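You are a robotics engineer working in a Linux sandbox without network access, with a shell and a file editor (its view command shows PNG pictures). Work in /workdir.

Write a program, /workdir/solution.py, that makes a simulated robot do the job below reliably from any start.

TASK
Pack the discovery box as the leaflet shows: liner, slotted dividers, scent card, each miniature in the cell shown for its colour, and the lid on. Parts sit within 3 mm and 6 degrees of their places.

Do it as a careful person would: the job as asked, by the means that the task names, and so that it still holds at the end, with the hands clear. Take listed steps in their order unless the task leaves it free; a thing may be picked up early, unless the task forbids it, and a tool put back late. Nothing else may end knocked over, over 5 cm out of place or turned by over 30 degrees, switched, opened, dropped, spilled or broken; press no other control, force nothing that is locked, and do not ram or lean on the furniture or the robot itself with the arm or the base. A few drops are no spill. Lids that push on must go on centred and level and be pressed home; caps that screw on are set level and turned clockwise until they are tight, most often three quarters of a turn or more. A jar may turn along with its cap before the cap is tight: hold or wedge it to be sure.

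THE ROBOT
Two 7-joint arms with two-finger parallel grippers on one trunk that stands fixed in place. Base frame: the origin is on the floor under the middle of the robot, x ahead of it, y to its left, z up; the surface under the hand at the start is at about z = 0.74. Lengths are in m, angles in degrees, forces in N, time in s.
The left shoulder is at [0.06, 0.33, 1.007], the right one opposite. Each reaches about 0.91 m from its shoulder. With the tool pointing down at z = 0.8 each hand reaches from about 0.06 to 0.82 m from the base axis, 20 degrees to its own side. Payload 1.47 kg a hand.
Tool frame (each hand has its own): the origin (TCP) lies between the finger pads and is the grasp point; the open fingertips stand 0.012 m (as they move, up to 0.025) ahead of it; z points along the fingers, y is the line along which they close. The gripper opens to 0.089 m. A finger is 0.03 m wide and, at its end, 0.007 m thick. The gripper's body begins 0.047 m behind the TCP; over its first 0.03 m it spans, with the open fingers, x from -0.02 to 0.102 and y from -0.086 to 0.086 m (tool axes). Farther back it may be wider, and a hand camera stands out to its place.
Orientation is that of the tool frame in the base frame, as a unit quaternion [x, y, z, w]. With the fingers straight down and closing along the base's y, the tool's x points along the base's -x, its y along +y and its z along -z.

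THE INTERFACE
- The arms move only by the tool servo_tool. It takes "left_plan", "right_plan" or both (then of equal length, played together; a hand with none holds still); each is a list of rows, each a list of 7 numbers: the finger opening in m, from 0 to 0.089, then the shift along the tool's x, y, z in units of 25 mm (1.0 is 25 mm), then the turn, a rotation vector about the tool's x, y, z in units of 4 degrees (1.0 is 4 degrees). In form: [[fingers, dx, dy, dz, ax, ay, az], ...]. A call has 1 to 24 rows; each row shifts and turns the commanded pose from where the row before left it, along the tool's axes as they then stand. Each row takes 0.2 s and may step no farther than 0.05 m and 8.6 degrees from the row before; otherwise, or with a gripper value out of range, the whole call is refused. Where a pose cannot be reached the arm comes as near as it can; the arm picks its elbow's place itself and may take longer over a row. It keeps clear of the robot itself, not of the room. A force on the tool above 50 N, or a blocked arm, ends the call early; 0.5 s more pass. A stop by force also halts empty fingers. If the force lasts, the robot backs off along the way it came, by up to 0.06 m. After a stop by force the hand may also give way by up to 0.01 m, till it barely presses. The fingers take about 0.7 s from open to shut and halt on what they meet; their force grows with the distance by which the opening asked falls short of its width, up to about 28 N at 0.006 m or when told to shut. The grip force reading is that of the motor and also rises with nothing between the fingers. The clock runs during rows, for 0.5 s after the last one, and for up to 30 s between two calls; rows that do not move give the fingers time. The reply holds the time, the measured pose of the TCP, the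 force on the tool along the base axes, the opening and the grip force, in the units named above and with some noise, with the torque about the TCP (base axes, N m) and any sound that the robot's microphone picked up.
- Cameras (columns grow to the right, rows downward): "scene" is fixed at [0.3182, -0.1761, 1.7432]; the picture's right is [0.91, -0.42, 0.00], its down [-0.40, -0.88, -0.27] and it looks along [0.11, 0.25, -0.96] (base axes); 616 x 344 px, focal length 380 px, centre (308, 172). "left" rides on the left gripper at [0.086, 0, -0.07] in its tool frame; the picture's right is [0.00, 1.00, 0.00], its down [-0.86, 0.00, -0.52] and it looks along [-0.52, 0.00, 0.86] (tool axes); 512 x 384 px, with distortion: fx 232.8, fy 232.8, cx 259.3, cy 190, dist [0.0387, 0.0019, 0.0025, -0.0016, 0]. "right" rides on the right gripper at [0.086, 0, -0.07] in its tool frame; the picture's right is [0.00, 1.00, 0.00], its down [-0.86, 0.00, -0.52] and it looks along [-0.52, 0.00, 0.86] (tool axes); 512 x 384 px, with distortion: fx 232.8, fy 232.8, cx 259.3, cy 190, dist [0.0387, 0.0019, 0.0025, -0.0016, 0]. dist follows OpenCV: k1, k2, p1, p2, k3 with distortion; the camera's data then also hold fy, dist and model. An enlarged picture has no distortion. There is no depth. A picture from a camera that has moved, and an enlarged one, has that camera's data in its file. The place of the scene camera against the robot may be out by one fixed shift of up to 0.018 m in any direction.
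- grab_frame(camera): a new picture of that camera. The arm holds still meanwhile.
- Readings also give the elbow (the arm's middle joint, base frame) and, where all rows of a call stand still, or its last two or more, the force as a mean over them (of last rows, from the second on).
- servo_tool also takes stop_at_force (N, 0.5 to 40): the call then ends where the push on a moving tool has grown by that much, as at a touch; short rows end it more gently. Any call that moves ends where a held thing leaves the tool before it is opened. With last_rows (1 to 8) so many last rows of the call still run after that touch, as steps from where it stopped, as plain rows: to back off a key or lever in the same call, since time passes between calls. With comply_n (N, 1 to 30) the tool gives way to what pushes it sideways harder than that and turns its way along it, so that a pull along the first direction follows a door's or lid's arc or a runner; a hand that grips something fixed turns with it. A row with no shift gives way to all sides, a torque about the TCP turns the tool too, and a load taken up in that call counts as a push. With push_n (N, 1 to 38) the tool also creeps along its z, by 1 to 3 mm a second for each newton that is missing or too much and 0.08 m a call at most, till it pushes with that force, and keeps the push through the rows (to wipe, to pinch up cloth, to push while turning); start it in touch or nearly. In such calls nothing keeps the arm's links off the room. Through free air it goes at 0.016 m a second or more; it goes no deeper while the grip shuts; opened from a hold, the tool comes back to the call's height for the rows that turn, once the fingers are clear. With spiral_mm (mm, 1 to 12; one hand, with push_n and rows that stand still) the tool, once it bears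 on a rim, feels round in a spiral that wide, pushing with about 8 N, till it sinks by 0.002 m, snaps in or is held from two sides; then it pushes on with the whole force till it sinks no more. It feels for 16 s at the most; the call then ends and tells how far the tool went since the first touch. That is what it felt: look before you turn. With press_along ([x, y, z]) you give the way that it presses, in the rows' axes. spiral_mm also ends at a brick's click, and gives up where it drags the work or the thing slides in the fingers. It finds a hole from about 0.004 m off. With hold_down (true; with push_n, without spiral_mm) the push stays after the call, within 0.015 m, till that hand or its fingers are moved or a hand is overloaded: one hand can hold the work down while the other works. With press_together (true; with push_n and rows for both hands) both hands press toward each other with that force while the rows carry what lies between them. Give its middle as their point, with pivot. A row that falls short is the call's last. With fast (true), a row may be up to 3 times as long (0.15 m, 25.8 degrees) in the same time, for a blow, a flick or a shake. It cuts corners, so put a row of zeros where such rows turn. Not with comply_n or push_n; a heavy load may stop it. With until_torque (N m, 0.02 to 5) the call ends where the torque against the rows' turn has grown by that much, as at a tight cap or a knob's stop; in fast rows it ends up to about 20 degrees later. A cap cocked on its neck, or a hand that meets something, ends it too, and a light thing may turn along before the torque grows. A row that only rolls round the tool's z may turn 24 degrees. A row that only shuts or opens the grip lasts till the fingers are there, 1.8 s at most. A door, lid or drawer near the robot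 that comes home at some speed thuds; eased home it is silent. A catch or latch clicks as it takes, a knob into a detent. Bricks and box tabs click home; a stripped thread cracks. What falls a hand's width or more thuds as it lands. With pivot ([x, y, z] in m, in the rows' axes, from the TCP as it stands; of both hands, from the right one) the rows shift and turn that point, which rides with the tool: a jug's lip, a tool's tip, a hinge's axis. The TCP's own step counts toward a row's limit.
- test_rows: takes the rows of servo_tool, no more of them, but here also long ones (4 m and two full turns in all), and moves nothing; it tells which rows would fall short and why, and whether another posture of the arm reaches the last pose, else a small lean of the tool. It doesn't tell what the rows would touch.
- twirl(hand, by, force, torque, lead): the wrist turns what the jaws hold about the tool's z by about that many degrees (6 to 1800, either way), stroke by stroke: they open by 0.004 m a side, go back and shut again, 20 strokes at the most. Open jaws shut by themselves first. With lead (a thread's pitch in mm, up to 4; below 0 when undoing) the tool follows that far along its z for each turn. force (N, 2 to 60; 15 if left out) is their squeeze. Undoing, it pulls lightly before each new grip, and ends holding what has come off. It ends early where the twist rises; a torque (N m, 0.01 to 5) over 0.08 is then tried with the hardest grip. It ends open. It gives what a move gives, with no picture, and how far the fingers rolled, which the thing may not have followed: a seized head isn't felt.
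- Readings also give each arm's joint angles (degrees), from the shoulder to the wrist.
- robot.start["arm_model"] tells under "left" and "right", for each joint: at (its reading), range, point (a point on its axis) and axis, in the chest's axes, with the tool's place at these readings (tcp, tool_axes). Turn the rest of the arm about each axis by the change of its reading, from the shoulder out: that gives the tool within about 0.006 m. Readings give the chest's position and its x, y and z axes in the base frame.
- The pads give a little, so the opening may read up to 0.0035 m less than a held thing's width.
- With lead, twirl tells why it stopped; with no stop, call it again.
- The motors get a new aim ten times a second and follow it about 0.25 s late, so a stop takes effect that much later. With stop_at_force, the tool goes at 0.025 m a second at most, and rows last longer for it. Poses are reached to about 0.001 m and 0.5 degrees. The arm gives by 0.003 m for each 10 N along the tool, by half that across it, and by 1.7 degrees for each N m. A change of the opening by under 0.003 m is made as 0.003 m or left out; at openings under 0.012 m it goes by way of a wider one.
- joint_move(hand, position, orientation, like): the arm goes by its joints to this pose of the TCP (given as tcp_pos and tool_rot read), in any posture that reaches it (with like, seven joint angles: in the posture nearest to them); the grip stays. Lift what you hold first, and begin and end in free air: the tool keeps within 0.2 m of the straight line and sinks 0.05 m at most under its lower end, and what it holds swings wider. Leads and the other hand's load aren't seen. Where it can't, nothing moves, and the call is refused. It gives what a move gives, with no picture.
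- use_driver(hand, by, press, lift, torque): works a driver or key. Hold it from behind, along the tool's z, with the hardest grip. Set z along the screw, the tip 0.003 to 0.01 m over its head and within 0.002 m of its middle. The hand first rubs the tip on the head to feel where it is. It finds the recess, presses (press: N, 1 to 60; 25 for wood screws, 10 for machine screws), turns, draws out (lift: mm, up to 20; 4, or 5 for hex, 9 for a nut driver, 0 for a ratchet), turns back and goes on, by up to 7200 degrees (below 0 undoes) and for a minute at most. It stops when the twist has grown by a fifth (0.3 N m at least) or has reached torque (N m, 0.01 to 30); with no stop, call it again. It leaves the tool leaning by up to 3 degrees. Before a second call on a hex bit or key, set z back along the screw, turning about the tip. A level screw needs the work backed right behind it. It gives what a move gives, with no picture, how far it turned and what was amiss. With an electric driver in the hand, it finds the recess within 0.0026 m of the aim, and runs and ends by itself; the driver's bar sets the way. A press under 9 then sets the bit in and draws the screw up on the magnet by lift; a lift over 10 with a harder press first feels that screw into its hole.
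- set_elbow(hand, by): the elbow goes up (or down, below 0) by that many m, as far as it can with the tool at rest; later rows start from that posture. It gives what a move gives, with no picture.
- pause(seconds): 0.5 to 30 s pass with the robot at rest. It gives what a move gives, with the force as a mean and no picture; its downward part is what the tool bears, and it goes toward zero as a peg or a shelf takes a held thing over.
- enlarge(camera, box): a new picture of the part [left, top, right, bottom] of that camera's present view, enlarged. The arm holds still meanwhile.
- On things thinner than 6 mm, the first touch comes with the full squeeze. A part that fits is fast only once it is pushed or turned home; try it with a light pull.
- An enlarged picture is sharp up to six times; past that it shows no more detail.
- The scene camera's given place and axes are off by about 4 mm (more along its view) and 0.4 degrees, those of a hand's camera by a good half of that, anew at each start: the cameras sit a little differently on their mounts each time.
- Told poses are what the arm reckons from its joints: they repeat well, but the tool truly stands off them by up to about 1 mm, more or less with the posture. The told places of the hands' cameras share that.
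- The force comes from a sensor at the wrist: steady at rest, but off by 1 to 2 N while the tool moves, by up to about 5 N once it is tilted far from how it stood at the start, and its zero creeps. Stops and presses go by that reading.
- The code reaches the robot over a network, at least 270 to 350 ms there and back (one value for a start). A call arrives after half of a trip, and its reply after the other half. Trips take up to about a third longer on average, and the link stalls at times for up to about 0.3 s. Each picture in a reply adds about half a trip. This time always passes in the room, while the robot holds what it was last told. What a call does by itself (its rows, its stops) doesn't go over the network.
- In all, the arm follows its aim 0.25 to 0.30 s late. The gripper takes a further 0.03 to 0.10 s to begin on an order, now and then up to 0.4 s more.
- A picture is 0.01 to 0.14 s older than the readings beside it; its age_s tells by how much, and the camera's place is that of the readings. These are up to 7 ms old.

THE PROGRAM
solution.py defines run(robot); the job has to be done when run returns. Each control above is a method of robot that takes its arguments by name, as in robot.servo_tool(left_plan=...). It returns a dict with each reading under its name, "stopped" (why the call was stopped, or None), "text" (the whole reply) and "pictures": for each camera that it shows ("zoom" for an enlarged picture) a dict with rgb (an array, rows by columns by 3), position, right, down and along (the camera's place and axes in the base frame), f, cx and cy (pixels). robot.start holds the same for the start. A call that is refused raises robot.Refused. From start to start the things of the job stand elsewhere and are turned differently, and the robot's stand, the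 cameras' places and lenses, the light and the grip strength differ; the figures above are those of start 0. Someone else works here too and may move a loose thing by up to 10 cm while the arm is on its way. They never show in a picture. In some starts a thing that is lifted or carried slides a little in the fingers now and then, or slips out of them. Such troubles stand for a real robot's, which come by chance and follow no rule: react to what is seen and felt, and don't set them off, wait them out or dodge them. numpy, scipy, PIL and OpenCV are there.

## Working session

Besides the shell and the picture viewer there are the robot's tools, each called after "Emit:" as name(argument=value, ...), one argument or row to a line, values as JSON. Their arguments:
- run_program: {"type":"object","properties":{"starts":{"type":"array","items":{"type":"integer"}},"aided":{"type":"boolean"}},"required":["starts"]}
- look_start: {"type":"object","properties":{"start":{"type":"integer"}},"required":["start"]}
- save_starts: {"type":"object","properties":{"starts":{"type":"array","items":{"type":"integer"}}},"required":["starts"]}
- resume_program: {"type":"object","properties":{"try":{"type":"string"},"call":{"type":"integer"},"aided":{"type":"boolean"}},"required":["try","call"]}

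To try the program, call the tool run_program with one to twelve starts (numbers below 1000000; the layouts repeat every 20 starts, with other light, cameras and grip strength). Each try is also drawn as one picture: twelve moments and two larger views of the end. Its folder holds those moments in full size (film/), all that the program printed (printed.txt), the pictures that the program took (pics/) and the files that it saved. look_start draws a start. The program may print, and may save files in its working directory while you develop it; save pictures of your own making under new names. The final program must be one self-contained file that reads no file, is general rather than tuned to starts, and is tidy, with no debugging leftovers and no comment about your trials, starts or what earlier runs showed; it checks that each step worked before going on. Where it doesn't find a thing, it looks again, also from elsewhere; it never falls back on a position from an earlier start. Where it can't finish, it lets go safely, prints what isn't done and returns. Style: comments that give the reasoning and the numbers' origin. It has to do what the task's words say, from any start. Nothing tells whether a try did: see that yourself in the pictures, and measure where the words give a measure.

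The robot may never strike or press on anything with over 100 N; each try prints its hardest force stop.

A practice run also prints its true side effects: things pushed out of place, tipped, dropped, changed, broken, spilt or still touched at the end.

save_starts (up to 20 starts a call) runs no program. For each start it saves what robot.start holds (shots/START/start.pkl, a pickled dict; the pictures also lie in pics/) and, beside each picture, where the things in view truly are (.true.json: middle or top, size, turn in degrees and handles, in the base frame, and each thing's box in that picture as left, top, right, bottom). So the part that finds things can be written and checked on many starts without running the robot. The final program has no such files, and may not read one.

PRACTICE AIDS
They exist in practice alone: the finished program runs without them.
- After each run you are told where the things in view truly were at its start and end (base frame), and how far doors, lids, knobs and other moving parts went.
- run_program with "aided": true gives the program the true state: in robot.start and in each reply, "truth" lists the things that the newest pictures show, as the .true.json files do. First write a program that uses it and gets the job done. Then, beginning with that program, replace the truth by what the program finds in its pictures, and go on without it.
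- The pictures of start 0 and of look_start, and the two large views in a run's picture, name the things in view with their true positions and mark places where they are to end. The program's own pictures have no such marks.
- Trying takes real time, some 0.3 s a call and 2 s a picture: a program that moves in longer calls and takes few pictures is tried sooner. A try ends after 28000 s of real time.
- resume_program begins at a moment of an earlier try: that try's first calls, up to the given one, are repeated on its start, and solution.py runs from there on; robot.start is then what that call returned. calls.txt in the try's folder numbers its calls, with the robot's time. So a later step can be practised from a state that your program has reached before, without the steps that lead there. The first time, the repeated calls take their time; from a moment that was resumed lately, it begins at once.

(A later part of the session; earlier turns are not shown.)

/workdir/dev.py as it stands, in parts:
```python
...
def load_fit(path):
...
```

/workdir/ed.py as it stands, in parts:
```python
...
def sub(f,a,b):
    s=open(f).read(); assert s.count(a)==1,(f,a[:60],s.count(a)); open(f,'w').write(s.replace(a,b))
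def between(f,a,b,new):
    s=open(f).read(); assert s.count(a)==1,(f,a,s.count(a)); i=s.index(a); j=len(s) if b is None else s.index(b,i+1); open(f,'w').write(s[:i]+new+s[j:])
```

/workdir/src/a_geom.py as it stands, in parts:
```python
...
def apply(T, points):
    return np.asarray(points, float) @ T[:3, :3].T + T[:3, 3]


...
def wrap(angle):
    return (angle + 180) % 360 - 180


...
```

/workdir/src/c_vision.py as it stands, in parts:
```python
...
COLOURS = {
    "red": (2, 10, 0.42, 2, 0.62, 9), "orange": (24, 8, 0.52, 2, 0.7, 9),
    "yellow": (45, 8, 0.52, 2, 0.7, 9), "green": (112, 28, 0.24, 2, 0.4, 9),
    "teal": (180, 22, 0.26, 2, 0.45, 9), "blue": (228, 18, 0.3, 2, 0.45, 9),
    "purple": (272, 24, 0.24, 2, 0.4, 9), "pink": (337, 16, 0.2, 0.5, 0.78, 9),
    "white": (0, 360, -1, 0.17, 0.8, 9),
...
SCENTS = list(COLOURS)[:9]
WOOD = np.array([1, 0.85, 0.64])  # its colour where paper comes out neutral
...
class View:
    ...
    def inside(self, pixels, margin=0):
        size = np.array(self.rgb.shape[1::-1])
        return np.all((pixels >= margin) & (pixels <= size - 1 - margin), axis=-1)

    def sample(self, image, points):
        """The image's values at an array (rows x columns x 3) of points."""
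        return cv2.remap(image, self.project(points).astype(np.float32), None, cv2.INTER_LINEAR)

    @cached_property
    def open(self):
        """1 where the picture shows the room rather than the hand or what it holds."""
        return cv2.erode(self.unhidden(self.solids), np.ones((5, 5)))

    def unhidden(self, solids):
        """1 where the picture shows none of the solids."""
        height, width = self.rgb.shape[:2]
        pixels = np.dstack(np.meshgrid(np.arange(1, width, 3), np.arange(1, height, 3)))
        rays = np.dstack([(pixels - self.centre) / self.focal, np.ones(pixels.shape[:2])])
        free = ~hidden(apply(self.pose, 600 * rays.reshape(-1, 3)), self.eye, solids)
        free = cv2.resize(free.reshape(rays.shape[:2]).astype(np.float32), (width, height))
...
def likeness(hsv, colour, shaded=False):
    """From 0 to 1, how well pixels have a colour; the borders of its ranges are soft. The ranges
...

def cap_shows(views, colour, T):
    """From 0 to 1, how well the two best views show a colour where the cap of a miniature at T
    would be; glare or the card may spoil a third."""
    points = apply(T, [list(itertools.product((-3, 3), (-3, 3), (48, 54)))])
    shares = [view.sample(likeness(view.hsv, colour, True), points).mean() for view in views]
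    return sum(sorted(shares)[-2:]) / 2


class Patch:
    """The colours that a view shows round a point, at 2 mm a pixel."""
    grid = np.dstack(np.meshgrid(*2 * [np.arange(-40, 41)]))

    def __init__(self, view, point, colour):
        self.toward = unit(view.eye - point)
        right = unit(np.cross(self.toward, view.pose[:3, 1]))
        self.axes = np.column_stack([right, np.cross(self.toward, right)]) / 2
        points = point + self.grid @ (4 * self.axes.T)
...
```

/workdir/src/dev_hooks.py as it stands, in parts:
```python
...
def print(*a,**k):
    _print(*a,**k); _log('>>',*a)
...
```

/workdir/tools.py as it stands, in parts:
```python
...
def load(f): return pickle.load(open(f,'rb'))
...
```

```bash
cd /workdir && cat src/a_geom.py src/d_arm.py
```

```text
"""Pack the discovery box: liner, dividers, scent card, nine miniatures and lid.

The hands' cameras chart the table, read the cells' colours off the leaflet and are calibrated on
one of the parts. Then each part in turn is measured from close by, picked up, measured again in
the fingers together with its seat, and felt down into that seat. A part that has been moved or
has fallen is sought anew, and taken up in whatever attitude it is found.
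"""
import contextlib
import itertools
from functools import cache, cached_property

import cv2
import numpy as np
from scipy import ndimage, optimize, spatial
from scipy.spatial.transform import Rotation

# All lengths are mm and all angles degrees; metres appear only at the robot's interface.
TABLE = 740.0
WORKPLACE = (150, -650), (1000, 550)  # corners of all that either hand can reach or see well
X, Y, Z = np.eye(3)


class Trouble(Exception):
    """A step did not work; whoever catches it looks again and retries."""


class Short(Trouble):
    """A hand did not get where it was sent."""


class Lost(Trouble):
    """Trying again will not help."""


# ---------------------------------------------------------------- poses (4 x 4 matrices)

def pose(position=(0, 0, 0), turn=(0, 0, 0)):
    """A pose from a position and a rotation vector."""
    T = np.eye(4)
    T[:3, :3] = Rotation.from_rotvec(np.radians(turn)).as_matrix()
    T[:3, 3] = position
    return T


def upright(x=0.0, y=0.0, z=0.0, yaw=0.0):
    return pose((x, y, z), (0, 0, yaw))


def tool_down(position, yaw, lean=0.0):
    """Fingers down and the camera on the side that `yaw` points away from. With `lean` the
    fingers swing toward the camera's side, which brings the camera over them."""
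    return upright(*position, yaw) @ pose(turn=(0, 180 + lean, 0))


def finger_tip(gap):
    """How far the fingertips stand ahead of the TCP; the fingers swing on links."""
    return np.interp(gap, (0, 20, 50, 89), (24.4, 25.1, 22.5, 12))


def raised(T, height):
    return upright(z=height) @ T


def inverse(T):
    return np.linalg.inv(T)


def apply(T, points):
    return np.asarray(points, float) @ T[:3, :3].T + T[:3, 3]


def turn_of(T):
    return np.degrees(Rotation.from_matrix(T[:3, :3]).as_rotvec())


def difference(A, B):
    """How far apart two poses are, as (mm, degrees)."""
    D = inverse(A) @ B
    return np.linalg.norm(D[:3, 3]), np.linalg.norm(turn_of(D))


def is_near(A, B, distance, angle):
    return np.linalg.norm(A[:3, 3] - B[:3, 3]) < distance and difference(A, B)[1] < angle


def yaw_of(T):
    """Heading of a thing or a tool, read from its y axis, which a lean leaves level."""
    return np.degrees(np.arctan2(-T[0, 1], T[1, 1]))


def tilt_of(T):
    return np.degrees(np.arccos(np.clip(T[2, 2], -1, 1)))


def wrap(angle):
    return (angle + 180) % 360 - 180


def unit(v):
    return v / np.maximum(np.linalg.norm(v, axis=-1, keepdims=True), 1e-9)


def block(x, y, z):
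    """A solid block from its three (low, high) ranges."""
    return np.sort(np.array([x, y, z], float), axis=1).T


def corners_of(solid, margin=0.0):
    return np.array(list(itertools.product(*zip(solid[0] - margin, solid[1] + margin))))


def hidden(points, eye, solids):
    """Which points have one of the (pose, block) solids between them and the eye."""
    out = np.zeros(len(points), bool)
    for T, (low, high) in solids:
        into = inverse(T)
        p = apply(into, points)
        ray = apply(into, eye) - p
        ray[np.abs(ray) < 1e-9] = 1e-9
        a, b = (low - p) / ray, (high - p) / ray
        enter, leave = np.minimum(a, b).max(1), np.maximum(a, b).min(1)
        out |= (leave > np.maximum(enter, 0.002)) & (enter < 1)
    return out


# ---------------------------------------------------------------- the arms

OPEN = 88.8
CARRY = TABLE + 165  # the TCP's height in transit: a held part clears all on the table by 25
REST_JOINTS = [-15, -40, 0, 136, 0, 84, -15]  # elbow up, hand down, all rolls near their middle


def hand_blocks(gap):
    """The gripper's body, its camera and its fingers in the tool frame, each with the numbers of
    points that stand for it."""
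    inner, tip = gap / 2, finger_tip(gap)
    blocks = [(block((-35, 35), (-65, 65), (-160, -45)), (2, 6, 7)),
              (block((60, 112), (-22, 22), (-100, -63)), (3, 3, 2))]
    for s in (-1, 1):
        blocks += [(block((-15, 15), (s * inner, s * (inner + 7.5)), (tip - 30, tip)), (6, 2, 6)),
                   (block((-8, 8), (s * inner, s * (inner + 14)), (tip - 30, tip - 6)), (3, 2, 4))]
    return blocks


@cache
def hand_points(gap):
    return np.array([point for solid, counts in hand_blocks(gap)
                     for point in itertools.product(*map(np.linspace, *solid, counts))])


def hands_fit(A, gap_a, B, gap_b):
    """Whether two hands at these poses stay 8 clear of each other."""
    points = apply(inverse(A) @ B, hand_points(gap_b))
    return all(np.maximum(low - points, points - high).max(1).min() > 8
               for (low, high), _ in hand_blocks(gap_a))


class Arm:
    def __init__(self, robot, side):
        self.robot, self.side, self.reading = robot, side, robot.start
        self.aim = self.pose  # the controller's commanded pose, from which rows count
        self.opening = OPEN
        self.load, self.load_width = None, 0.0
        self.mishaps = []  # tool poses that it did not get to
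        self.lens = View(robot.start["pictures"][side])
        self.wood = self.lens.wood
        self.lens_distortion = robot.start["pictures"][side].get("dist", np.zeros(5))
        self.mount = inverse(self.pose) @ self.lens.told
        self.mount_error = np.eye(4)
        model = robot.start["arm_model"][side]
        joints = 1000 * np.array(model["point"])
        self.shoulder = joints[0] + 1000 * np.array(robot.start["chest position"])
        self.stretch = np.linalg.norm(joints[3] - joints[0]) + np.linalg.norm(joints[4] - joints[3])
        roll_axis, to_tcp = np.array(model["axis"][6]), 1000 * np.array(model["tcp"]) - joints[4]
        self.hand_length = abs(to_tcp @ roll_axis)
        self.wrist_offset = np.linalg.norm(np.cross(to_tcp, roll_axis))
        self.mirror = 1 if side == "left" else -1
        self.rest = tool_down((330, 400 * self.mirror, TABLE + 320), 180)

    # --- readings

    @property
    def pose(self):
        T = pose(1000 * np.array(self.reading[self.side + "_tcp_pos"]))
        T[:3, :3] = Rotation.from_quat(self.reading[self.side + "_tool_rot"]).as_matrix()
        return T

    @property
    def gap(self):
        return 1000 * self.reading[self.side + "_finger_gap"]

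    @property
    def joints(self):
        return self.reading[self.side + "_joint angles"]

    @property
    def force(self):
        return np.array(self.reading[self.side + "_contact_force"])

    def solids(self):
        """Pads, ribs and links of the fingers and the gripper's body, each 1 oversize."""
        inner, tip = self.gap / 2 - 0.5, finger_tip(self.gap) + 1
        blocks = [block((-32, 32), (-70, 70), (-160, -40))]
        for s in (-1, 1):
            blocks += [block((-16, 16), (s * inner, s * (inner + 8.5)), (-20, tip)),
                       block((-9, 9), (s * inner, s * (inner + 15)), (-20, tip - 5)),
                       block((-15, 15), (s * inner, s * (inner + 55)), (-47, tip - 40))]
        return [(self.pose, b) for b in blocks]

    # --- what the arm can reach

    def bearing(self, T):
        return np.degrees(np.arctan2(T[1, 3] - self.shoulder[1], T[0, 3] - self.shoulder[0]))

    def slack(self, T):
        """How far the arm is from fully stretched with the tool at T, or from folding up against
        itself or the trunk; the latter bounds are those that test_rows gives."""
        wrist = T[:3, 3] - self.hand_length * T[:3, 2] - self.shoulder
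        ahead = wrist @ T[:3, 2]
        aside = np.linalg.norm(wrist - ahead * T[:3, 2])
        return min(self.stretch - np.hypot(ahead, aside - self.wrist_offset),
                   np.hypot(*wrist[:2]) - 190 + 0.45 * min(wrist[2], 0), wrist[0] - 110, T[0, 3] - 210)

    def roll(self, T):
        """The last joint's angle at T with the elbow up: zero with the camera facing outward."""
        return self.mirror * wrap(yaw_of(T) - self.bearing(T) - 180)

    # --- moving

    def play(self, poses, opening=None, **options):
        """Run through the poses. Returns why the robot stopped early, or None."""
        self.opening = self.opening if opening is None else min(opening, OPEN)
        for first in range(0, len(poses), 24):
            rows, before = [], self.aim
            for T in poses[first:first + 24]:
                step = inverse(before) @ T
                rows.append([float(v) for v in (self.opening / 1000, *step[:3, 3] / 25,
                                                *turn_of(step) / 4)])
                before = T
            self.reading = self.robot.servo_tool(**{self.side + "_plan": rows}, **options)
            self.aim = before
            if self.reading["stopped"]:
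                self.aim = self.pose
            self.check_load()
            if self.reading["stopped"]:
                return self.reading["stopped"]
        return None

    def check_load(self):
        """A load that is lost between two calls shows only in the fingers having shut."""
        if self.load and (self.gap < max(self.load_width - 8, 0.5)
                          or "left the tool" in (self.reading["stopped"] or "")):
            thing = self.load
            self.let_go(None)
            thing.pose = upright(*thing.pose[:2, 3], TABLE, yaw_of(thing.pose))  # to be sought there
            raise Trouble(f"the {thing.name} slipped out of the fingers")

    def take(self, thing, local):
        thing.carrier, thing.local, self.load, self.load_width = self, local, thing, self.gap

    def let_go(self, carrier):
        self.load.ride_on(carrier)
        self.load = None

    @property
    def twist(self):
        """The shoulder's and forearm's rolls wind up on servo moves; their limit is 175."""
        if self.joints[5] < 20:  # once the wrist is past straight, it may come back the wrong way
            return 175
        return max(abs(self.joints[0]), abs(self.joints[2]), 1.5 * abs(self.joints[4]))

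    def untwist(self):
        """Go to the rest posture by the joints. If there is no way from here, there may be one
        next time."""
        with contextlib.suppress(self.robot.Refused):
            self.reading = self.robot.joint_move(
                hand=self.side, position=list(self.rest[:3, 3] / 1000), like=REST_JOINTS,
                orientation=list(Rotation.from_matrix(self.rest[:3, :3]).as_quat()))
            self.aim = self.pose
            self.check_load()

    def follow_reading(self, share):
        """Correct the reckoned commanded pose by part of what the arm reports."""
        error = inverse(self.aim) @ self.pose
        self.aim = self.aim @ pose(share * error[:3, 3], share * turn_of(error))

    def settle(self):
        """The arm creeps on by up to 1 after a move has ended; wait for that."""
        self.reading = self.robot.pause(seconds=0.5)
        self.check_load()
        self.follow_reading(0.5)

    def path(self, start, goal, roll, speed):
        """Rows from start to goal that ease in and out, turning the way the last joint allows."""
        swing = wrap(self.bearing(goal) - self.bearing(start))
        turn = min((wrap(yaw_of(goal) - yaw_of(start)) + k for k in (-360, 0, 360)),
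                   key=lambda d: abs(roll + self.mirror * (d - swing)) + 0.05 * abs(d))
        turned = upright(yaw=turn) @ start
        lean = turn_of(inverse(turned) @ goal)
        shift = goal[:3, 3] - start[:3, 3]
        # Easing peaks at 1.5 times the mean step; a row may turn 8.6 degrees.
        count = int(max(np.linalg.norm(shift) / speed, (abs(turn) + np.linalg.norm(lean)) / 5.5)) + 2
        poses = []
        for t in np.arange(1, count + 1) / count:
            t = t * t * (3 - 2 * t)
            T = upright(yaw=t * turn) @ start @ pose(turn=t * lean)
            T[:3, 3] = start[:3, 3] + t * shift
            poses.append(T)
        return poses, roll + self.mirror * (turn - swing)

    def move(self, *goals, opening=None, speed=30.0):
        """Go through free air to each goal in turn."""
        poses, start, roll = [], self.aim, self.joints[6]
        for goal in goals:
            if max(difference(start, goal)) > 0.05 or not poses:
                more, roll = self.path(start, goal, roll, speed)
                poses, start = poses + more, goal
        stopped = self.play(poses, opening)
        off, turned = difference(self.pose, goals[-1])
        if stopped or off > 4 or turned > 2:
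            self.aim = self.pose
            raise Short(f"the {self.side} hand did not arrive ({stopped or f'{off:.0f} mm short'})")
        self.follow_reading(0.5)

    def feel_to(self, goal, force, step):
        """A straight move that ends at a touch. The stop comes 0.25 s late, so rows of `step` mm
        add about 4 N per mm. Returns how far short of the goal the hand ended."""
        start = self.aim
        count = max(1, int(np.ceil(difference(start, goal)[0] / step)))
        whole = inverse(start) @ goal
        poses = [start @ pose(t * whole[:3, 3], t * turn_of(whole))
                 for t in np.arange(1, count + 1) / count]
        stopped = self.play(poses, stop_at_force=force)
        short = (goal[:3, 3] - self.pose[:3, 3]) @ unit(goal[:3, 3] - start[:3, 3])
        return max(short, 0.01) if stopped else 0.0

    def grip(self, opening):
        self.play([self.aim], opening)

    # --- the hand's camera

    def looking_at(self, point, distance, yaw, lean):
        """The tool pose that has `point` a little above the middle of the picture, clear of the
        fingers: the camera looks 31 degrees off their direction, the point lies 27 off."""
        T = tool_down((0, 0, 0), yaw, lean)
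        ray = np.array([-np.sin(np.radians(27)), 0, np.cos(np.radians(27))])
        T[:3, 3] = point - apply(T, self.mount[:3, 3] + distance * ray)
        return T

    def picture(self, points=None):
        """A new picture, enlarged as far as it goes while it still holds the points."""
        height, width = self.lens.rgb.shape[:2]
        if points is not None:
            seen = apply(inverse(self.pose @ self.mount @ self.mount_error), points)
            flat = seen[:, :2] / np.maximum(seen[:, 2:], 1)
            radial = 1 + self.lens_distortion[0] * np.minimum(np.sum(flat ** 2, 1, keepdims=True), 2)
            pixels = np.clip(flat * radial * self.lens.focal + self.lens.centre, 0, (width, height))
            low, high = pixels.min(0), pixels.max(0)
            half = np.array([width, height]) / 2 * max(*(high - low) / (width, height), 1 / 6)
            middle = np.clip((low + high) / 2, half, (width, height) - half)
            if half[0] < 0.43 * width:
                box = [int(round(v)) for v in (*(middle - half), *(middle + half))]
                reply = self.robot.enlarge(camera=self.side, box=box)
                return View(reply["pictures"]["zoom"], self.mount_error, self.solids(), self.wood)
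        picture = self.robot.grab_frame(camera=self.side)["pictures"][self.side]
        wood = wood_in(picture["rgb"])
        self.wood = self.wood if wood is None else wood
        return View(picture, self.mount_error, self.solids(), self.wood)
```

```bash
cd /workdir && cat tm.py && cat dev.py && cat src/dev_hooks.py && cat ed.py build.sh && ls runs | tail -30 && df -h . | tail -1
```

```text
# HSV of the caps and cores of all miniatures that were fitted well on the table
from tj import *
import collections
rows=[]
for f in sorted(glob.glob('runs/04[5-9]*/log.txt'))+sorted(glob.glob('runs/031*/log.txt')):
    ctx=''
    for l in open(f):
        if not l.startswith(' ') and not l.startswith('>>'): ctx=l.split()[0]
        m=re.match(r'\s+(fit|fallen)(\d+) Miniature m=([\d.]+)',l)
        if m and ctx in('locate_miniature','examine') and float(m[3])>0.85:
            d=load_fit(f[:-7]+f'fits/{m[2]}_{"Miniature" if m[1]=="fit" else "Fallen"}.pkl')
            for v in d['views']:
                pts=apply(d['result'],[list(itertools.product((-3,3),(-3,3),(48,54)))])
                rows.append((d['shape'].colour,f[5:8]+'_'+f[14:-8]+'/'+m[2],v.sample(v.hsv,pts)[0],v.sample(v.smooth,pts)[0],np.array(v.wood),float(v.sample(likeness(v.hsv,d['shape'].colour,True),pts).mean())))
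pickle.dump(rows,open('caps.pkl','wb'))
for c in SCENTS:
    R=[r for r in rows if r[0]==c]; H=np.array([np.median(r[2],0) for r in R]); H[:,0]=wrap(H[:,0]-COLOURS[c][0])+COLOURS[c][0]
    print(c,len(R),'hue',np.percentile(H[:,0],(0,5,50,95,100)).round(),'sat',np.percentile(H[:,1],(0,5,50,95,100)).round(2),'val',np.percentile(H[:,2],(0,5,50,95,100)).round(2),COLOURS[c])
    for r in sorted(R,key=lambda r:r[5])[:4]:
        if r[5]<0.8: print('     ',r[1],f'{r[5]:.2f}',np.median(r[2],0).round(2),np.median(r[3],0).round(),r[4].round())
import json,glob,sys,os,pickle,time
_src=''.join(open(f).read() for f in sorted(glob.glob('src/[a-z]_*.py')))
exec(compile(_src,'solution','exec'))
def load_pic(png):
    d=json.load(open(png[:-4]+'.json')); d['rgb']=cv2.imread(png)[:,:,::-1].copy(); return d
def truth_of(layout):
    return json.load(open(f'shots/{layout}/pics/000_scene.true.json'))['things']
def hand_solids(pic,gap=88.8):
    # tool pose from the told camera pose
    axes=np.column_stack([pic[k] for k in ('right','down','along')]); C=np.eye(4); C[:3,:3]=axes; C[:3,3]=1000*np.array(pic['position'])
    M=np.eye(4); M[:3,:3]=Rotation.from_matrix(np.array([[0,1,0],[-.857,0,-.515],[-.515,0,.857]]).T).as_matrix(); M[:3,3]=(86,0,-70)
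    class A: pass
    a=A(); a.gap=gap; a.pose=C@inverse(M); return Arm.solids(a)
def survey_views(layout):
    fs=sorted(f for f in glob.glob(f'sv/{layout}/*.png') if '/000_' not in f)
    return [View(p,solids=hand_solids(p)) for p in map(load_pic,fs)]
def overlay(view,shape,T,im=None):
    if im is None: im=view.rgb[:,:,::-1].copy()
    e=Edges(view,shape,T,1.5)
    if e.count:
        sc=max(0.5,2*e.pixel)
        off,found=e.nearest(sc)
        for u,o,f in zip(view.project(e.points),off,found):
            cv2.circle(im,tuple((u*16).astype(int).tolist()),12,(0,255,0) if f and abs(o)<0.6*sc else (255,0,255),-1,cv2.LINE_AA,4)
    return im
def fmt(T): return f'[{T[0,3]:.1f} {T[1,3]:.1f} {T[2,3]:.1f} yaw {yaw_of(T):.1f} tilt {min(tilt_of(T),180-tilt_of(T)):.1f}]'
def fmt6(D): return np.round(np.r_[D[:3,3],turn_of(D)],2).tolist()
def grid(ims,n,out='v/a.png',scale=1):
    h=max(i.shape[0] for i in ims); w=max(i.shape[1] for i in ims)
    ims=[cv2.copyMakeBorder(i,0,h-i.shape[0],0,w-i.shape[1],0) for i in ims]
    while len(ims)%n: ims.append(np.zeros_like(ims[0]))
    im=np.vstack([np.hstack(ims[i:i+n]) for i in range(0,len(ims),n)])
    cv2.imwrite(out,im if scale==1 else cv2.resize(im,None,fx=scale,fy=scale,interpolation=cv2.INTER_AREA))
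def load_fit(path):
    d=pickle.load(open(path,'rb')); vs=[]
    for w in d['views']:
        T=w['told']; pic=dict(rgb=cv2.imdecode(w['rgb'],1),f=w['focal'][0],fy=w['focal'][1],cx=w['centre'][0],cy=w['centre'][1],position=T[:3,3]/1000,right=T[:3,0],down=T[:3,1],along=T[:3,2])
        v=View(pic,solids=w['solids'],wood=w.get('wood',180*WOOD)); v.pose=w['pose'].copy(); vs.append(v)
    a=d['attrs']; nm=d['shape']
    if nm=='Plate': sh=CARD if a['length']==85 else BLACK_DIVIDER if a['colour']=='black' else YELLOW_DIVIDER
    elif nm=='Miniature': sh=Miniature(a['colour'])
    elif nm=='Rack': 
        b=Bench(type('R',(),dict(start=pickle.load(open('shots/0/start.pkl','rb'))))); sh=b.rack.shape
        for t in b.plates[:5-a['n']]: t.carrier=None
    else: sh=globals()[nm]()
    d['views']=vs; d['shape']=sh
    return d
def load_views(ws):
    vs=[]
    for w in ws:
        T=w['told']; pic=dict(rgb=cv2.imdecode(w['rgb'],1),f=w['focal'][0],fy=w['focal'][1],cx=w['centre'][0],cy=w['centre'][1],position=T[:3,3]/1000,right=T[:3,0],down=T[:3,1],along=T[:3,2])
        v=View(pic,solids=w['solids'],wood=w.get('wood',180*WOOD)); v.pose=w['pose'].copy(); vs.append(v)
    return vs
def load_plate(f):
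    d=pickle.load(open(f,'rb'))
    p=Packer(type('R',(),dict(start=pickle.load(open('shots/0/start.pkl','rb')))))
    p.table=Thing('table',Shape(),d['table'][0]); p.table.shape.extent=d['table'][1]; p.bare=d['bare']
    by={t.name:t for t in p.things}
    for t in p.things: t.carrier=None; t.local=d['things'][t.name][0] if t.name in d['things'] else None
    for n,(T,c) in d['things'].items():
        if c: by[n].ride_on(by[c])
    p.base=p.liner; d['wide']=load_views(d['wide']); d['close']=load_views(d['close'])
    return p,by[d['name']],d

# ======================= development hooks (not part of the final program)
import pickle, os, time as _time
_N=[0]; _LOG=[]
def _log(*a):
    with open('log.txt','a') as f: _print(*a,file=f)
_print=print
def print(*a,**k):
    _print(*a,**k); _log('>>',*a)
def overlay(view,shape,T,im=None):
    if im is None: im=view.rgb[:,:,::-1].copy()
    e=Edges(view,shape,T,1.5)
    if e.count:
        sc=max(0.5,2*e.pixel)
        off,found=e.nearest(sc)
        for u,o,f in zip(view.project(e.points),off,found):
            cv2.circle(im,tuple((u*16).astype(int).tolist()),12,(0,255,0) if f and abs(o)<0.6*sc else (255,0,255),-1,cv2.LINE_AA,4)
    return im
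def fmt(T): return f'[{T[0,3]:.1f} {T[1,3]:.1f} {T[2,3]:.1f} yaw {yaw_of(T):.1f} tilt {min(tilt_of(T),180-tilt_of(T)):.1f}]' if T is not None else 'None'
def fmt6(D): return np.round(np.r_[D[:3,3],turn_of(D)],2).tolist()
_CALL=[0]; _DEPTH=[0]; _TRUTH=[None]
def _flush(): pass
def _save(kind,r,views,shape,guess,spread,pivot,note=''):
    _N[0]+=1; nm=type(shape).__name__; pv=guess if pivot is None else pivot
    if r.pose is None: return
    _log(f'   {kind}{_N[0]:03d} {nm} m={r.matched:.2f} n={r.count:.0f} {fmt(r.pose)} d={fmt6(inverse(pv)@r.pose@inverse(guess)@pv)} {note}')
    os.makedirs('fits',exist_ok=True)
    if kind=='fallen': nm='Fallen'
    cv2.imwrite(f'fits/{_N[0]:03d}_{nm}.jpg',np.hstack([overlay(v,shape,r.pose) for v in views[-3:]]),[1,88])
    attrs={k:v for k,v in vars(shape).items() if k in('length','colour')}; attrs['n']=len(getattr(shape,'plates',[]))
    pickle.dump(dict(views=[dict(rgb=cv2.imencode('.jpg',v.rgb,[1,97,cv2.IMWRITE_JPEG_SAMPLING_FACTOR,cv2.IMWRITE_JPEG_SAMPLING_FACTOR_444])[1],focal=v.focal,centre=v.centre,told=v.told,pose=v.pose,solids=v.solids,wood=v.wood) for v in views],shape=type(shape).__name__,attrs=attrs,guess=guess,spread=spread,pivot=pivot,result=r.pose,matched=r.matched,truth=_TRUTH[0]),open(f'fits/{_N[0]:03d}_{nm}.pkl','wb'))
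def _outer(f,after):
    def g(*a,**k):
        _DEPTH[0]+=1
        try: r=f(*a,**k)
        finally: _DEPTH[0]-=1
        if not _DEPTH[0]: after(r,*a,**k)
        return r
    return g
def _tr(shape):
    return [f"TRUE {t['centre']} yaw {t['yaw']} tilt {t['tilt']}" for t in (_TRUTH[0] or []) if t['name']==getattr(shape,'colour','')+' miniature']
fit=_outer(fit,lambda r,views,shape,guess,spread,pivot=None,thorough=True:_save('fit',r,views,shape,guess,spread,pivot))
fit_turned=_outer(fit_turned,lambda r,views,shape,guesses,spread,pivot=None:_save('fit',r,views,shape,min(guesses,key=lambda g:difference(g,r.pose)[1]),spread,pivot))
fit_fallen=_outer(fit_fallen,lambda r,views,shape,point:_save('fallen',r,views,shape,pose(point),None,None,f'mid {apply(r.pose,(0,0,28)).round(0)} axis {r.pose[:3,2].round(2)} {_tr(shape)}'))
fit_mount=_outer(fit_mount,lambda r,views,shape,guess:_log(f'   mount {len(views)}',(fmt6(r[0])[:3],fmt(r[1])) if r else None))
def _loose(r,space,shape,seeds):
    _save('loose',r,space.views,shape,r.pose,None,None,f'merit {r.merit:.2f} mid {apply(r.pose,shape.extent.mean(0)).round(0)} slots {slots_show(space.views,shape,r.pose) if shape.slotted else 0:.2f}')
fit_loose=_outer(fit_loose,_loose)
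_feel=Arm.feel_to
def feel_to(self,goal,force,step):
    f0=self.force; q0=np.array(self.reading[self.side+'_torque']); z0=self.aim[2,3]; r=_feel(self,goal,force,step)
    _log(f'   feel {self.side[0]} {z0:.0f}>{goal[2,3]:.0f} short={r:.1f} err={np.round(self.pose[:3,3]-goal[:3,3],1).tolist()} dF={np.round(self.force-f0,1).tolist()} dQ={np.round((np.array(self.reading[self.side+'_torque'])-q0)@self.pose[:3,:3],2).tolist()} gap={self.gap:.1f} c{_CALL[0]}')
    return r
Arm.feel_to=feel_to
_spot=TableMap.spot
def spot(self,shape,allowed,turns):
    _flush(); T,s=_spot(self,shape,allowed,turns); _log(f'   spot {type(shape).__name__} {getattr(shape,"colour","")} {s:.2f} {fmt(T)}'); return T,s
TableMap.spot=spot
def _trace(name):
    f=getattr(Packer,name)
    def g(self,*a,**k):
        _flush()
        _log(name,*[x.name if isinstance(x,Thing) else x.side if isinstance(x,Arm) else '' for x in a],f'c{_CALL[0]}',*[f'j={[round(j) for j in x.joints]} {fmt(x.pose)}' for x in a if isinstance(x,Arm)])
        try: return f(self,*a,**k)
        finally: _flush()
    setattr(Packer,name,g)
for _n in _TRACE if '_TRACE' in globals() else ('overview','locate','locate_miniature','locate_fallen','examine_fallen','hand_over','examine','calibrate','read_leaflet','pick','set_down','put_aside','pack','press','line_up','check_cells','pack_level','rescue_card','shove','scoop','clear_away'):
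    if hasattr(Packer,_n): _trace(_n)
_plan=Packer.plan
def plan(self,thing,seat):
    t=_time.process_time(); a,g,p=_plan(self,thing,seat)
    _log(f'   plan {a.side} span {thing.shape.span(g)} tool {fmt(thing.pose@g)} effort {self.effort(a,thing,thing.pose,g):.1f} place {fmt(p)} {_time.process_time()-t:.0f}s'); return a,g,p
Packer.plan=plan
_blobs=Packer.blobs
def blobs(self,*a):
    r=_blobs(self,*a); _log('   blobs',np.round(r[:4]).tolist()); return r
Packer.blobs=blobs
class _Spy:
    def __init__(s,r): s._r=r; s.start=r.start; s.Refused=r.Refused
    def __getattr__(s,n):
        f=getattr(s._r,n)
        def g(**k):
            r=f(**k); _CALL[0]+=1
            if r.get('truth'): _TRUTH[0]=r['truth']
            if r.get('stopped') and 'as much as was asked' not in r['stopped']: _log(f'   STOP c{_CALL[0]}',r['stopped'][:200],r['left_tcp_pos'],r['right_tcp_pos'],r['left_finger_gap'],r['right_finger_gap'])
            if n=='joint_move': _log('   joint_move',r[k['hand']+'_joint angles'],r[k['hand']+'_tcp_pos'],f'c{_CALL[0]}')
            for l in r.get('text','').split('\n'):
                if 'sound' in l or 'heard' in l or 'microphone' in l: _log(f'   SOUND c{_CALL[0]}',l[:120])
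            return r
        return g
_run=run
def run(robot):
    t0=_time.time()
    try: _run(_Spy(robot))
    except Exception:
        import traceback; print(traceback.format_exc()[-900:])
    finally: _flush(); _log(f'real {_time.time()-t0:.0f}s cpu {_time.process_time():.0f}s')


_cap=cap_shows
def cap_shows(views,colour,T):
    r=_cap(views,colour,T)
    if r>0.25: _log(f'   cap {colour} {r:.2f}')
    return r

_route=Packer.route
def route(self,things,most):
    t=_time.process_time(); r=_route(self,things,most)
    _log(f'   route {most} edge {self.table.corners()[:,0].min():.1f} card {self.card.middle.round(1)}',[(STROKES.index(st),len(ps)*5-5,ps[-1][:2,3].round().tolist(),round(yaw_of(ps[-1]))) for st,ps in r] if r else None,f'{_time.process_time()-t:.0f}s'); return r
Packer.route=route
_hs=heading_shows
def heading_shows(views,T):
    r=_hs(views,T); _log(f'   heading {r:.2f}'); return r
V='src/c_vision.py'; S='src/b_shapes.py'; J='src/e_job.py'; A='src/d_arm.py'; G='src/a_geom.py'; H='src/dev_hooks.py'
def sub(f,a,b):
    s=open(f).read(); assert s.count(a)==1,(f,a[:60],s.count(a)); open(f,'w').write(s.replace(a,b))
def between(f,a,b,new):
    s=open(f).read(); assert s.count(a)==1,(f,a,s.count(a)); i=s.index(a); j=len(s) if b is None else s.index(b,i+1); open(f,'w').write(s[:i]+new+s[j:])
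#!/bin/bash
cd /workdir
if [ "$1" = final ]; then cat src/[a-z]_*.py > solution.py; else cat src/[a-z]_*.py src/dev_hooks.py $1 > solution.py; fi
python3 -m py_compile solution.py && wc -l solution.py
045_start903
045_start904
045_start906
045_start907
045_start910
045_start911
045_start912
045_start917
046_start905
046_start908
046_start910
046_start911
047_start800
047_start803
047_start805
047_start809
047_start813
047_start814
048_start1000
048_start1002
048_start1003
048_start1005
048_start1008
048_start1009
048_start1010
048_start1013
048_start1014
048_start1016
048_start1018
048_start1019
/dev/vda        252G  6.6G   75G   9% /
```

```bash
cd /workdir && cat tj.py | head -20; python3 - <<'E'
import pickle,numpy as np
from dev import *
rows=pickle.load(open('caps.pkl','rb'))
for c in SCENTS:
    R=[r for r in rows if r[0]==c]; H=np.array([np.median(r[2],0) for r in R]); H[:,0]=wrap(H[:,0]-COLOURS[c][0])+COLOURS[c][0]
    print(c,len(R),'hue',np.percentile(H[:,0],(0,5,50,95,100)).round(),'sat',np.percentile(H[:,1],(0,5,50,95,100)).round(2),'val',np.percentile(H[:,2],(0,5,50,95,100)).round(2),COLOURS[c])
    for r in sorted(R,key=lambda r:r[5])[:6]:
        if r[5]<0.8: print('     ',r[1],f'{r[5]:.2f}',np.median(r[2],0).round(2),np.median(r[3],0).round(),r[4].round())
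print()
for r in rows:
    if r[0]=='pink': print(r[1],f'{r[5]:.2f}',np.median(r[2],0).round(2),np.median(r[3],0).round(),r[4].round())
E
grep -n -i -A40 "pack pink" runs/048_start1016/log.txt | head -80
```

```text
# robustness of the liner-as-base fit to a wrong guess: present outline against one with outer edges
from dev import *
import re,random
def contexts(pat):
    out=[]
    for f in sorted(glob.glob(pat+'/log.txt')):
        ctx=''
        for l in open(f):
            if not l.startswith(' ') and not l.startswith('>>'): ctx=l.split()[0]; k=0
            m=re.match(r'\s+fit(\d+) (\w+) m=([\d.]+) n=(\d+)',l)
            if m:
                out.append((ctx,m[2],k,float(m[3]),int(m[4]),f[:-7]+f'fits/{m[1]}_{m[2]}.pkl')); k+=1
    return out
class Liner2(Liner):
    def outline(self,eye):
        def side(k,eye):
            out=60.3 if k==0 else 54.5
            return edge((-46,out,40),(46,out,40),-Y,'light') if eye[1]<out else []
        return Liner.outline(self,eye)+four_sides(eye,side)
if __name__=='__main__':
red 53 hue [-144.    1.    2.    3.    4.] sat [0.22 0.62 0.69 0.72 0.74] val [0.57 0.63 0.79 1.11 1.24] (2, 10, 0.42, 2, 0.62, 9)
      046_905/044 0.18 [2.2922e+02 2.2000e-01 9.9000e-01] [187. 153. 143.] [188. 167. 117.]
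orange 41 hue [23. 24. 25. 28. 31.] sat [0.55 0.59 0.77 0.8  0.82] val [0.68 0.74 0.93 1.36 1.48] (24, 8, 0.52, 2, 0.7, 9)
      048_1000/043 0.71 [25.83  0.55  1.29] [254. 167. 101.] [197. 160. 112.]
      031_710/040 0.75 [31.21  0.71  1.36] [254. 158.  65.] [187. 150. 105.]
yellow 41 hue [45. 46. 47. 49. 51.] sat [0.57 0.64 0.77 0.81 0.84] val [0.7  0.74 0.98 1.29 1.5 ] (45, 8, 0.52, 2, 0.7, 9)
green 48 hue [115. 116. 120. 123. 126.] sat [0.16 0.44 0.5  0.53 0.53] val [0.42 0.46 0.63 0.98 1.06] (112, 28, 0.24, 2, 0.4, 9)
      048_1003/082 0.25 [123.42   0.16   1.  ] [167. 205. 178.] [199. 174. 134.]
      031_701/051 0.75 [118.47   0.46   0.95] [ 83. 149.  79.] [154. 133. 100.]
teal 41 hue [178. 179. 182. 184. 185.] sat [0.45 0.49 0.63 0.7  0.72] val [0.47 0.5  0.59 0.77 1.02] (180, 22, 0.26, 2, 0.45, 9)
      031_704/061 0.75 [179.15   0.62   0.54] [ 48. 115. 102.] [228. 181. 122.]
      045_917/055 0.76 [184.4    0.63   0.57] [33. 83. 78.] [161. 131.  90.]
blue 41 hue [222. 223. 225. 227. 227.] sat [0.46 0.6  0.64 0.71 0.71] val [0.48 0.53 0.74 1.26 1.28] (228, 18, 0.3, 2, 0.45, 9)
purple 42 hue [265. 267. 269. 272. 275.] sat [0.46 0.51 0.56 0.6  0.61] val [0.44 0.49 0.68 0.97 1.23] (272, 24, 0.24, 2, 0.4, 9)
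      045_815/063 0.75 [270.82   0.52   0.51] [71. 44. 87.] [188. 155. 110.]
      045_900/070 0.75 [267.29   0.55   0.48] [64. 42. 90.] [190. 165. 119.]
      045_902/066 0.75 [270.8    0.51   0.49] [68. 44. 87.] [183. 154. 112.]
      048_1000/075 0.75 [269.24   0.52   0.59] [ 82.  53. 104.] [185. 157. 112.]
      031_700/061 0.75 [269.44   0.54   0.65] [77. 46. 91.] [162. 129.  89.]
pink 53 hue [295. 313. 337. 340. 341.] sat [0.13 0.17 0.4  0.42 0.42] val [0.67 0.77 0.96 1.22 1.32] (337, 16, 0.2, 0.5, 0.78, 9)
      048_1016/086 0.03 [2.9461e+02 1.5000e-01 1.1700e+00] [253. 210. 238.] [219. 179. 130.]
      048_1016/087 0.05 [3.1597e+02 1.9000e-01 1.1200e+00] [254. 200. 225.] [226. 186. 135.]
      048_1016/087 0.06 [3.1066e+02 1.8000e-01 1.1200e+00] [252. 201. 228.] [226. 186. 135.]
      048_1014/070 0.12 [3.1448e+02 2.3000e-01 1.3200e+00] [253. 189. 210.] [192. 159. 108.]
      048_1016/087 0.23 [3.0748e+02 1.7000e-01 1.1200e+00] [254. 203. 231.] [226. 186. 135.]
      046_905/095 0.23 [3.1872e+02 1.3000e-01 1.2600e+00] [228. 206. 214.] [180. 160. 113.]
white 47 hue [-157. -140.   42.   67.   70.] sat [0.01 0.01 0.03 0.08 0.1 ] val [0.68 0.78 1.05 1.53 1.65] (0, 360, -1, 0.17, 0.8, 9)
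      045_902/075 0.75 [42.63  0.05  0.85] [156. 151. 139.] [183. 154. 112.]
      048_1002/082 0.75 [5.467e+01 2.000e-02 7.900e-01] [141. 139. 126.] [179. 152. 107.]
      046_908/099 0.75 [50.38  0.06  0.78] [154. 153. 150.] [197. 170. 132.]
      045_815/071 0.75 [4.534e+01 4.000e-02 1.050e+00] [198. 190. 173.] [188. 155. 110.]
      031_708/082 0.77 [47.65  0.05  0.77] [148. 144. 139.] [193. 162. 123.]
      048_1014/076 0.78 [6.705e+01 1.000e-02 8.400e-01] [162. 157. 141.] [192. 159. 108.]

045_815/067 0.88 [339.25   0.4    0.94] [176. 102. 118.] [188. 155. 110.]
045_900/074 1.00 [332.56   0.39   1.07] [173. 102. 124.] [162. 133.  94.]
045_901/068 0.88 [336.26   0.41   0.96] [152.  89. 103.] [158. 132.  91.]
045_902/071 0.97 [334.34   0.4    1.02] [177. 104. 127.] [174. 145. 103.]
045_903/069 0.78 [337.56   0.41   0.82] [132.  79.  91.] [162. 139.  98.]
045_904/070 0.99 [336.31   0.41   0.96] [148.  87. 107.] [154. 131.  95.]
045_906/066 1.00 [333.85   0.39   1.12] [178. 104. 122.] [158. 129.  89.]
045_907/066 0.88 [338.46   0.41   0.87] [175. 101. 124.] [200. 166. 122.]
045_907/066 0.97 [3.2876e+02 3.0000e-01 1.2700e+00] [254. 173. 207.] [200. 166. 122.]
045_907/066 1.00 [336.58   0.37   1.05] [210. 131. 156.] [200. 166. 122.]
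045_910/317 0.97 [334.77   0.37   1.14] [216. 129. 144.] [190. 152. 103.]
045_910/322 0.88 [337.82   0.41   0.85] [161.  90. 100.] [190. 152. 103.]
045_910/325 0.88 [338.38   0.41   0.8 ] [151.  84.  94.] [190. 152. 103.]
045_910/328 0.88 [338.04   0.41   0.84] [160.  89. 100.] [190. 152. 103.]
045_910/331 0.89 [337.89   0.4    0.83] [157.  88.  99.] [190. 152. 103.]
045_910/334 0.89 [337.8    0.41   0.84] [159.  88.  99.] [190. 152. 103.]
045_910/347 0.88 [338.56   0.41   0.83] [157.  87.  97.] [190. 152. 103.]
045_910/392 0.89 [337.9    0.41   0.85] [161.  90. 101.] [190. 152. 103.]
045_911/077 0.88 [339.27   0.42   0.8 ] [142.  82.  95.] [178. 148. 105.]
045_912/078 1.00 [333.7    0.39   1.15] [168.  99. 114.] [147. 121.  81.]
046_905/095 0.93 [335.54   0.38   1.  ] [179. 116. 136.] [180. 160. 113.]
046_905/095 0.23 [3.1872e+02 1.3000e-01 1.2600e+00] [228. 206. 214.] [180. 160. 113.]
046_905/095 0.95 [335.96   0.39   1.01] [181. 115. 136.] [180. 160. 113.]
046_908/094 1.00 [340.35   0.4    0.79] [155.  95. 119.] [197. 170. 132.]
046_910/103 0.97 [335.93   0.37   1.1 ] [194. 115. 128.] [177. 142.  96.]
046_911/088 0.88 [340.68   0.42   0.67] [131.  74.  88.] [197. 164. 118.]
048_1000/082 1.00 [335.     0.38   1.  ] [197. 117. 137.] [197. 160. 112.]
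048_1002/078 0.88 [337.71   0.4    1.19] [199. 114. 138.] [167. 137. 100.]
048_1003/105 0.87 [337.03   0.39   0.84] [167. 106. 133.] [199. 174. 134.]
048_1008/074 1.00 [340.05   0.4    0.87] [145.  88. 113.] [166. 143. 113.]
048_1009/081 0.76 [340.38   0.4    0.77] [160.  94. 105.] [207. 171. 120.]
048_1013/108 0.96 [337.88   0.4    0.79] [139.  82. 100.] [177. 149. 109.]
048_1014/069 0.75 [341.11   0.4    0.68] [159.  93. 104.] [235. 196. 138.]
048_1014/070 0.99 [333.03   0.36   1.13] [217. 135. 153.] [192. 159. 108.]
048_1014/070 0.12 [3.1448e+02 2.3000e-01 1.3200e+00] [253. 189. 210.] [192. 159. 108.]
048_1014/070 0.90 [334.04   0.35   1.06] [203. 129. 145.] [192. 159. 108.]
048_1016/086 0.03 [2.9461e+02 1.5000e-01 1.1700e+00] [253. 210. 238.] [219. 179. 130.]
048_1016/086 0.46 [3.2037e+02 2.2000e-01 1.1600e+00] [253. 191. 218.] [219. 179. 130.]
048_1016/086 0.35 [3.2021e+02 2.1000e-01 1.1600e+00] [254. 192. 219.] [219. 179. 130.]
048_1016/087 0.06 [3.1066e+02 1.8000e-01 1.1200e+00] [252. 201. 228.] [226. 186. 135.]
048_1016/087 0.23 [3.0748e+02 1.7000e-01 1.1200e+00] [254. 203. 231.] [226. 186. 135.]
048_1016/087 0.05 [3.1597e+02 1.9000e-01 1.1200e+00] [254. 200. 225.] [226. 186. 135.]
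048_1018/073 0.96 [338.97   0.4    0.9 ] [142.  85.  98.] [157. 133.  94.]
048_1019/067 0.76 [338.34   0.39   0.8 ] [138.  83.  97.] [173. 146. 104.]
031_700/065 1.00 [333.01   0.39   1.05] [188. 109. 130.] [179. 145. 101.]
031_701/068 0.86 [338.98   0.41   0.85] [131.  78.  95.] [154. 133. 100.]
031_702/066 0.92 [337.91   0.38   1.03] [213. 130. 150.] [207. 173. 123.]
031_703/090 0.77 [341.24   0.42   0.76] [153.  88. 108.] [200. 166. 127.]
031_704/076 0.77 [340.21   0.39   0.88] [201. 114. 124.] [228. 181. 122.]
031_705/068 0.92 [337.2    0.42   0.9 ] [141.  80.  93.] [157. 130.  90.]
031_706/079 1.00 [332.57   0.39   1.17] [187. 109. 135.] [160. 130.  94.]
031_708/075 1.00 [339.4    0.4    0.87] [166.  98. 121.] [191. 160. 121.]
031_709/063 0.79 [337.12   0.4    0.89] [144.  84. 101.] [161. 133.  96.]
274:pack pink miniature  c367
275-locate_miniature pink miniature  c367
276-   spot Miniature pink 0.52 [756.5 -361.5 740.0 yaw -0.0 tilt 0.0]
277-   fit085 Miniature m=0.58 n=117 [754.4 -360.7 740.7 yaw 56.5 tilt 6.3] d=[-0.37, 2.17, -0.33, -2.86, -5.63, -3.36] 
278->> The pink miniature is not as it was; looking for it.
279-   blobs [[764.0, -371.0, 767.0]]
280-examine pink miniature  c378
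281-   joint_move [-14.4, -39.5, 0.0, 135.7, -0.1, 83.8, -14.5] [0.3298, -0.3999, 1.0597] c384
282-   fallen086 Miniature m=0.98 n=113 [761.2 -370.9 740.4 yaw 33.2 tilt 0.3] d=[-2.76, 0.1, -26.63, 0.03, -0.26, 33.17] mid [ 761. -371.  768.] axis [-0. -0.  1.] []
283-   cap pink 0.46
284-overview  c386
285-   blobs [[762.0, -368.0, 776.0]]
286-examine pink miniature  c400
287-   joint_move [-14.5, -39.5, 0.1, 135.6, -0.2, 83.9, -14.2] [0.3298, -0.4001, 1.0601] c404
288-   fallen087 Miniature m=0.97 n=105 [761.3 -370.9 740.2 yaw 33.3 tilt 0.1] d=[-0.74, -2.91, -35.81, -0.01, -0.1, 33.32] mid [ 761. -371.  768.] axis [-0. -0.  1.] []
289-overview  c410
290-   joint_move [-14.4, -39.6, -0.2, 135.7, 0.0, 83.8, -14.5] [0.33, -0.4001, 1.0601] c412
291-   blobs [[762.0, -368.0, 776.0]]
292->> Not done: the pink miniature was not found. Not packed: pink miniature, white miniature, lid.
293-real 1515s cpu 93s
```

```bash
cd /workdir && python3 - <<'E'
from ed import *
sub(V,'''    @cached_property
    def hsv(self):
        return cv2.cvtColor((self.smooth * WOOD / self.wood).astype(np.float32), cv2.COLOR_RGB2HSV)
''','''    def balanced(self, rgb):
        return cv2.cvtColor((rgb * WOOD / self.wood).astype(np.float32), cv2.COLOR_RGB2HSV)

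    @cached_property
    def hsv(self):
        return self.balanced(self.smooth)
''')
between(V,'def cap_shows(','class Patch:','''def cap_shows(views, colour, T):
    """From 0 to 1, how well the two best views show a colour where the cap of a miniature at T
    would be; glare or the card may spoil a third. A lit cap is up to 1.5 times as bright as the
    wood, so in a bright picture its red burns out, and then the others: higher values are tried."""
    points, shares = apply(T, [list(itertools.product((-3, 3), (-3, 3), (48, 54)))]), []
    gains = np.linspace((1, 1, 1), (1.4, 1.1, 1.1), 5)[:, None]
    for view in views:
        rgb = view.sample(view.smooth, points)
        hsv = view.balanced(rgb * np.where(rgb > 248, gains, 1))
        shares.append(likeness(hsv, colour, True).mean(1).max())
    return sum(sorted(shares)[-2:]) / 2


''')
sub(V,'"pink": (337, 16, 0.2, 0.5, 0.78, 9)','"pink": (331, 22, 0.2, 0.5, 0.78, 9)')
E
cat > tn.py <<'E'
# own-colour and cross-colour cap scores, also with the pictures made brighter
from tj import *
import collections
R=collections.defaultdict(list)
for f in sorted(glob.glob('runs/04[5-9]*/log.txt')):
    ctx=''
    for l in open(f):
        if not l.startswith(' ') and not l.startswith('>>'): ctx=l.split()[0]
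        m=re.match(r'\s+(fit|fallen)(\d+) Miniature m=([\d.]+)',l)
        if m and ctx in('locate_miniature','examine') and float(m[3])>0.85:
            d=load_fit(f[:-7]+f'fits/{m[2]}_{"Miniature" if m[1]=="fit" else "Fallen"}.pkl')
            vs=d['views']*(2 if len(d['views'])==1 else 1)
            base=[(v.smooth,np.array(v.wood)) for v in vs]
            for W in (0,235):
                for v,(s,w) in zip(vs,base):
                    g=W/w[0] if W else 1
                    v.smooth=np.minimum(s*g,254); v.wood=w*g
                R[W,d['shape'].colour].append(([cap_shows(vs,c,d['result']) for c in SCENTS],f[5:8]+'_'+f[14:-8]+'/'+m[2]))
for (W,c),r in sorted(R.items()):
    A=np.array([x[0] for x in r]); k=SCENTS.index(c); o=np.argsort(A[:,k])[:3]
    print(W,c,len(r),'own low',[(round(A[i,k],2),r[i][1]) for i in o],'cross',{SCENTS[j]:round(A[:,j].max(),2) for j in range(9) if j!=k and A[:,j].max()>0.2})
E
python3 tn.py 2>&1 | sed 's/np.float[36][24]//g'
```

```text
0 blue 28 own low [((0.88), '045_902/062'), ((0.88), '046_905/083'), ((0.88), '048_1002/064')] cross {}
0 green 30 own low [((0.93), '046_905/069'), ((0.99), '045_900/055'), ((0.99), '045_815/051')] cross {'white': (0.29)}
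0 orange 27 own low [((0.94), '045_900/045'), ((1.0), '048_1000/043'), ((1.0), '045_902/042')] cross {}
0 pink 34 own low [((0.75), '048_1009/081'), ((0.75), '048_1014/069'), ((0.76), '048_1019/067')] cross {'white': (0.38)}
0 purple 30 own low [((0.75), '045_815/063'), ((0.75), '045_900/070'), ((0.75), '045_902/066')] cross {'pink': (0.25)}
0 red 34 own low [((0.94), '048_1002/038'), ((0.94), '048_1002/037'), ((0.94), '048_1016/039')] cross {'white': (0.2)}
0 teal 30 own low [((0.75), '045_917/055'), ((0.88), '045_907/053'), ((0.88), '048_1010/095')] cross {}
0 white 26 own low [((0.75), '045_815/071'), ((0.75), '045_902/075'), ((0.75), '046_908/099')] cross {'pink': (0.22)}
0 yellow 26 own low [((0.81), '045_912/049'), ((1.0), '045_815/047'), ((1.0), '045_901/045')] cross {'orange': (0.67)}
235 blue 28 own low [((0.88), '045_902/062'), ((0.88), '046_905/083'), ((0.88), '048_1002/064')] cross {}
235 green 30 own low [((0.93), '046_905/069'), ((0.99), '045_900/055'), ((0.99), '045_815/051')] cross {'white': (0.29)}
235 orange 27 own low [((0.95), '045_900/045'), ((0.98), '048_1000/043'), ((1.0), '045_902/042')] cross {'yellow': (0.21)}
235 pink 34 own low [((0.75), '048_1009/081'), ((0.75), '048_1014/069'), ((0.76), '048_1019/067')] cross {'white': (0.6)}
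235 purple 30 own low [((0.75), '045_815/063'), ((0.75), '045_900/070'), ((0.75), '045_902/066')] cross {'pink': (0.25)}
235 red 34 own low [((0.94), '048_1002/038'), ((0.94), '048_1002/037'), ((0.94), '048_1016/039')] cross {'white': (0.2)}
235 teal 30 own low [((0.75), '045_917/055'), ((0.88), '045_907/053'), ((0.88), '048_1010/095')] cross {}
235 white 26 own low [((0.75), '045_815/071'), ((0.75), '045_902/075'), ((0.75), '046_908/099')] cross {'pink': (0.52)}
235 yellow 26 own low [((0.68), '045_912/049'), ((1.0), '045_815/047'), ((1.0), '045_901/045')] cross {'orange': (0.53)}
```

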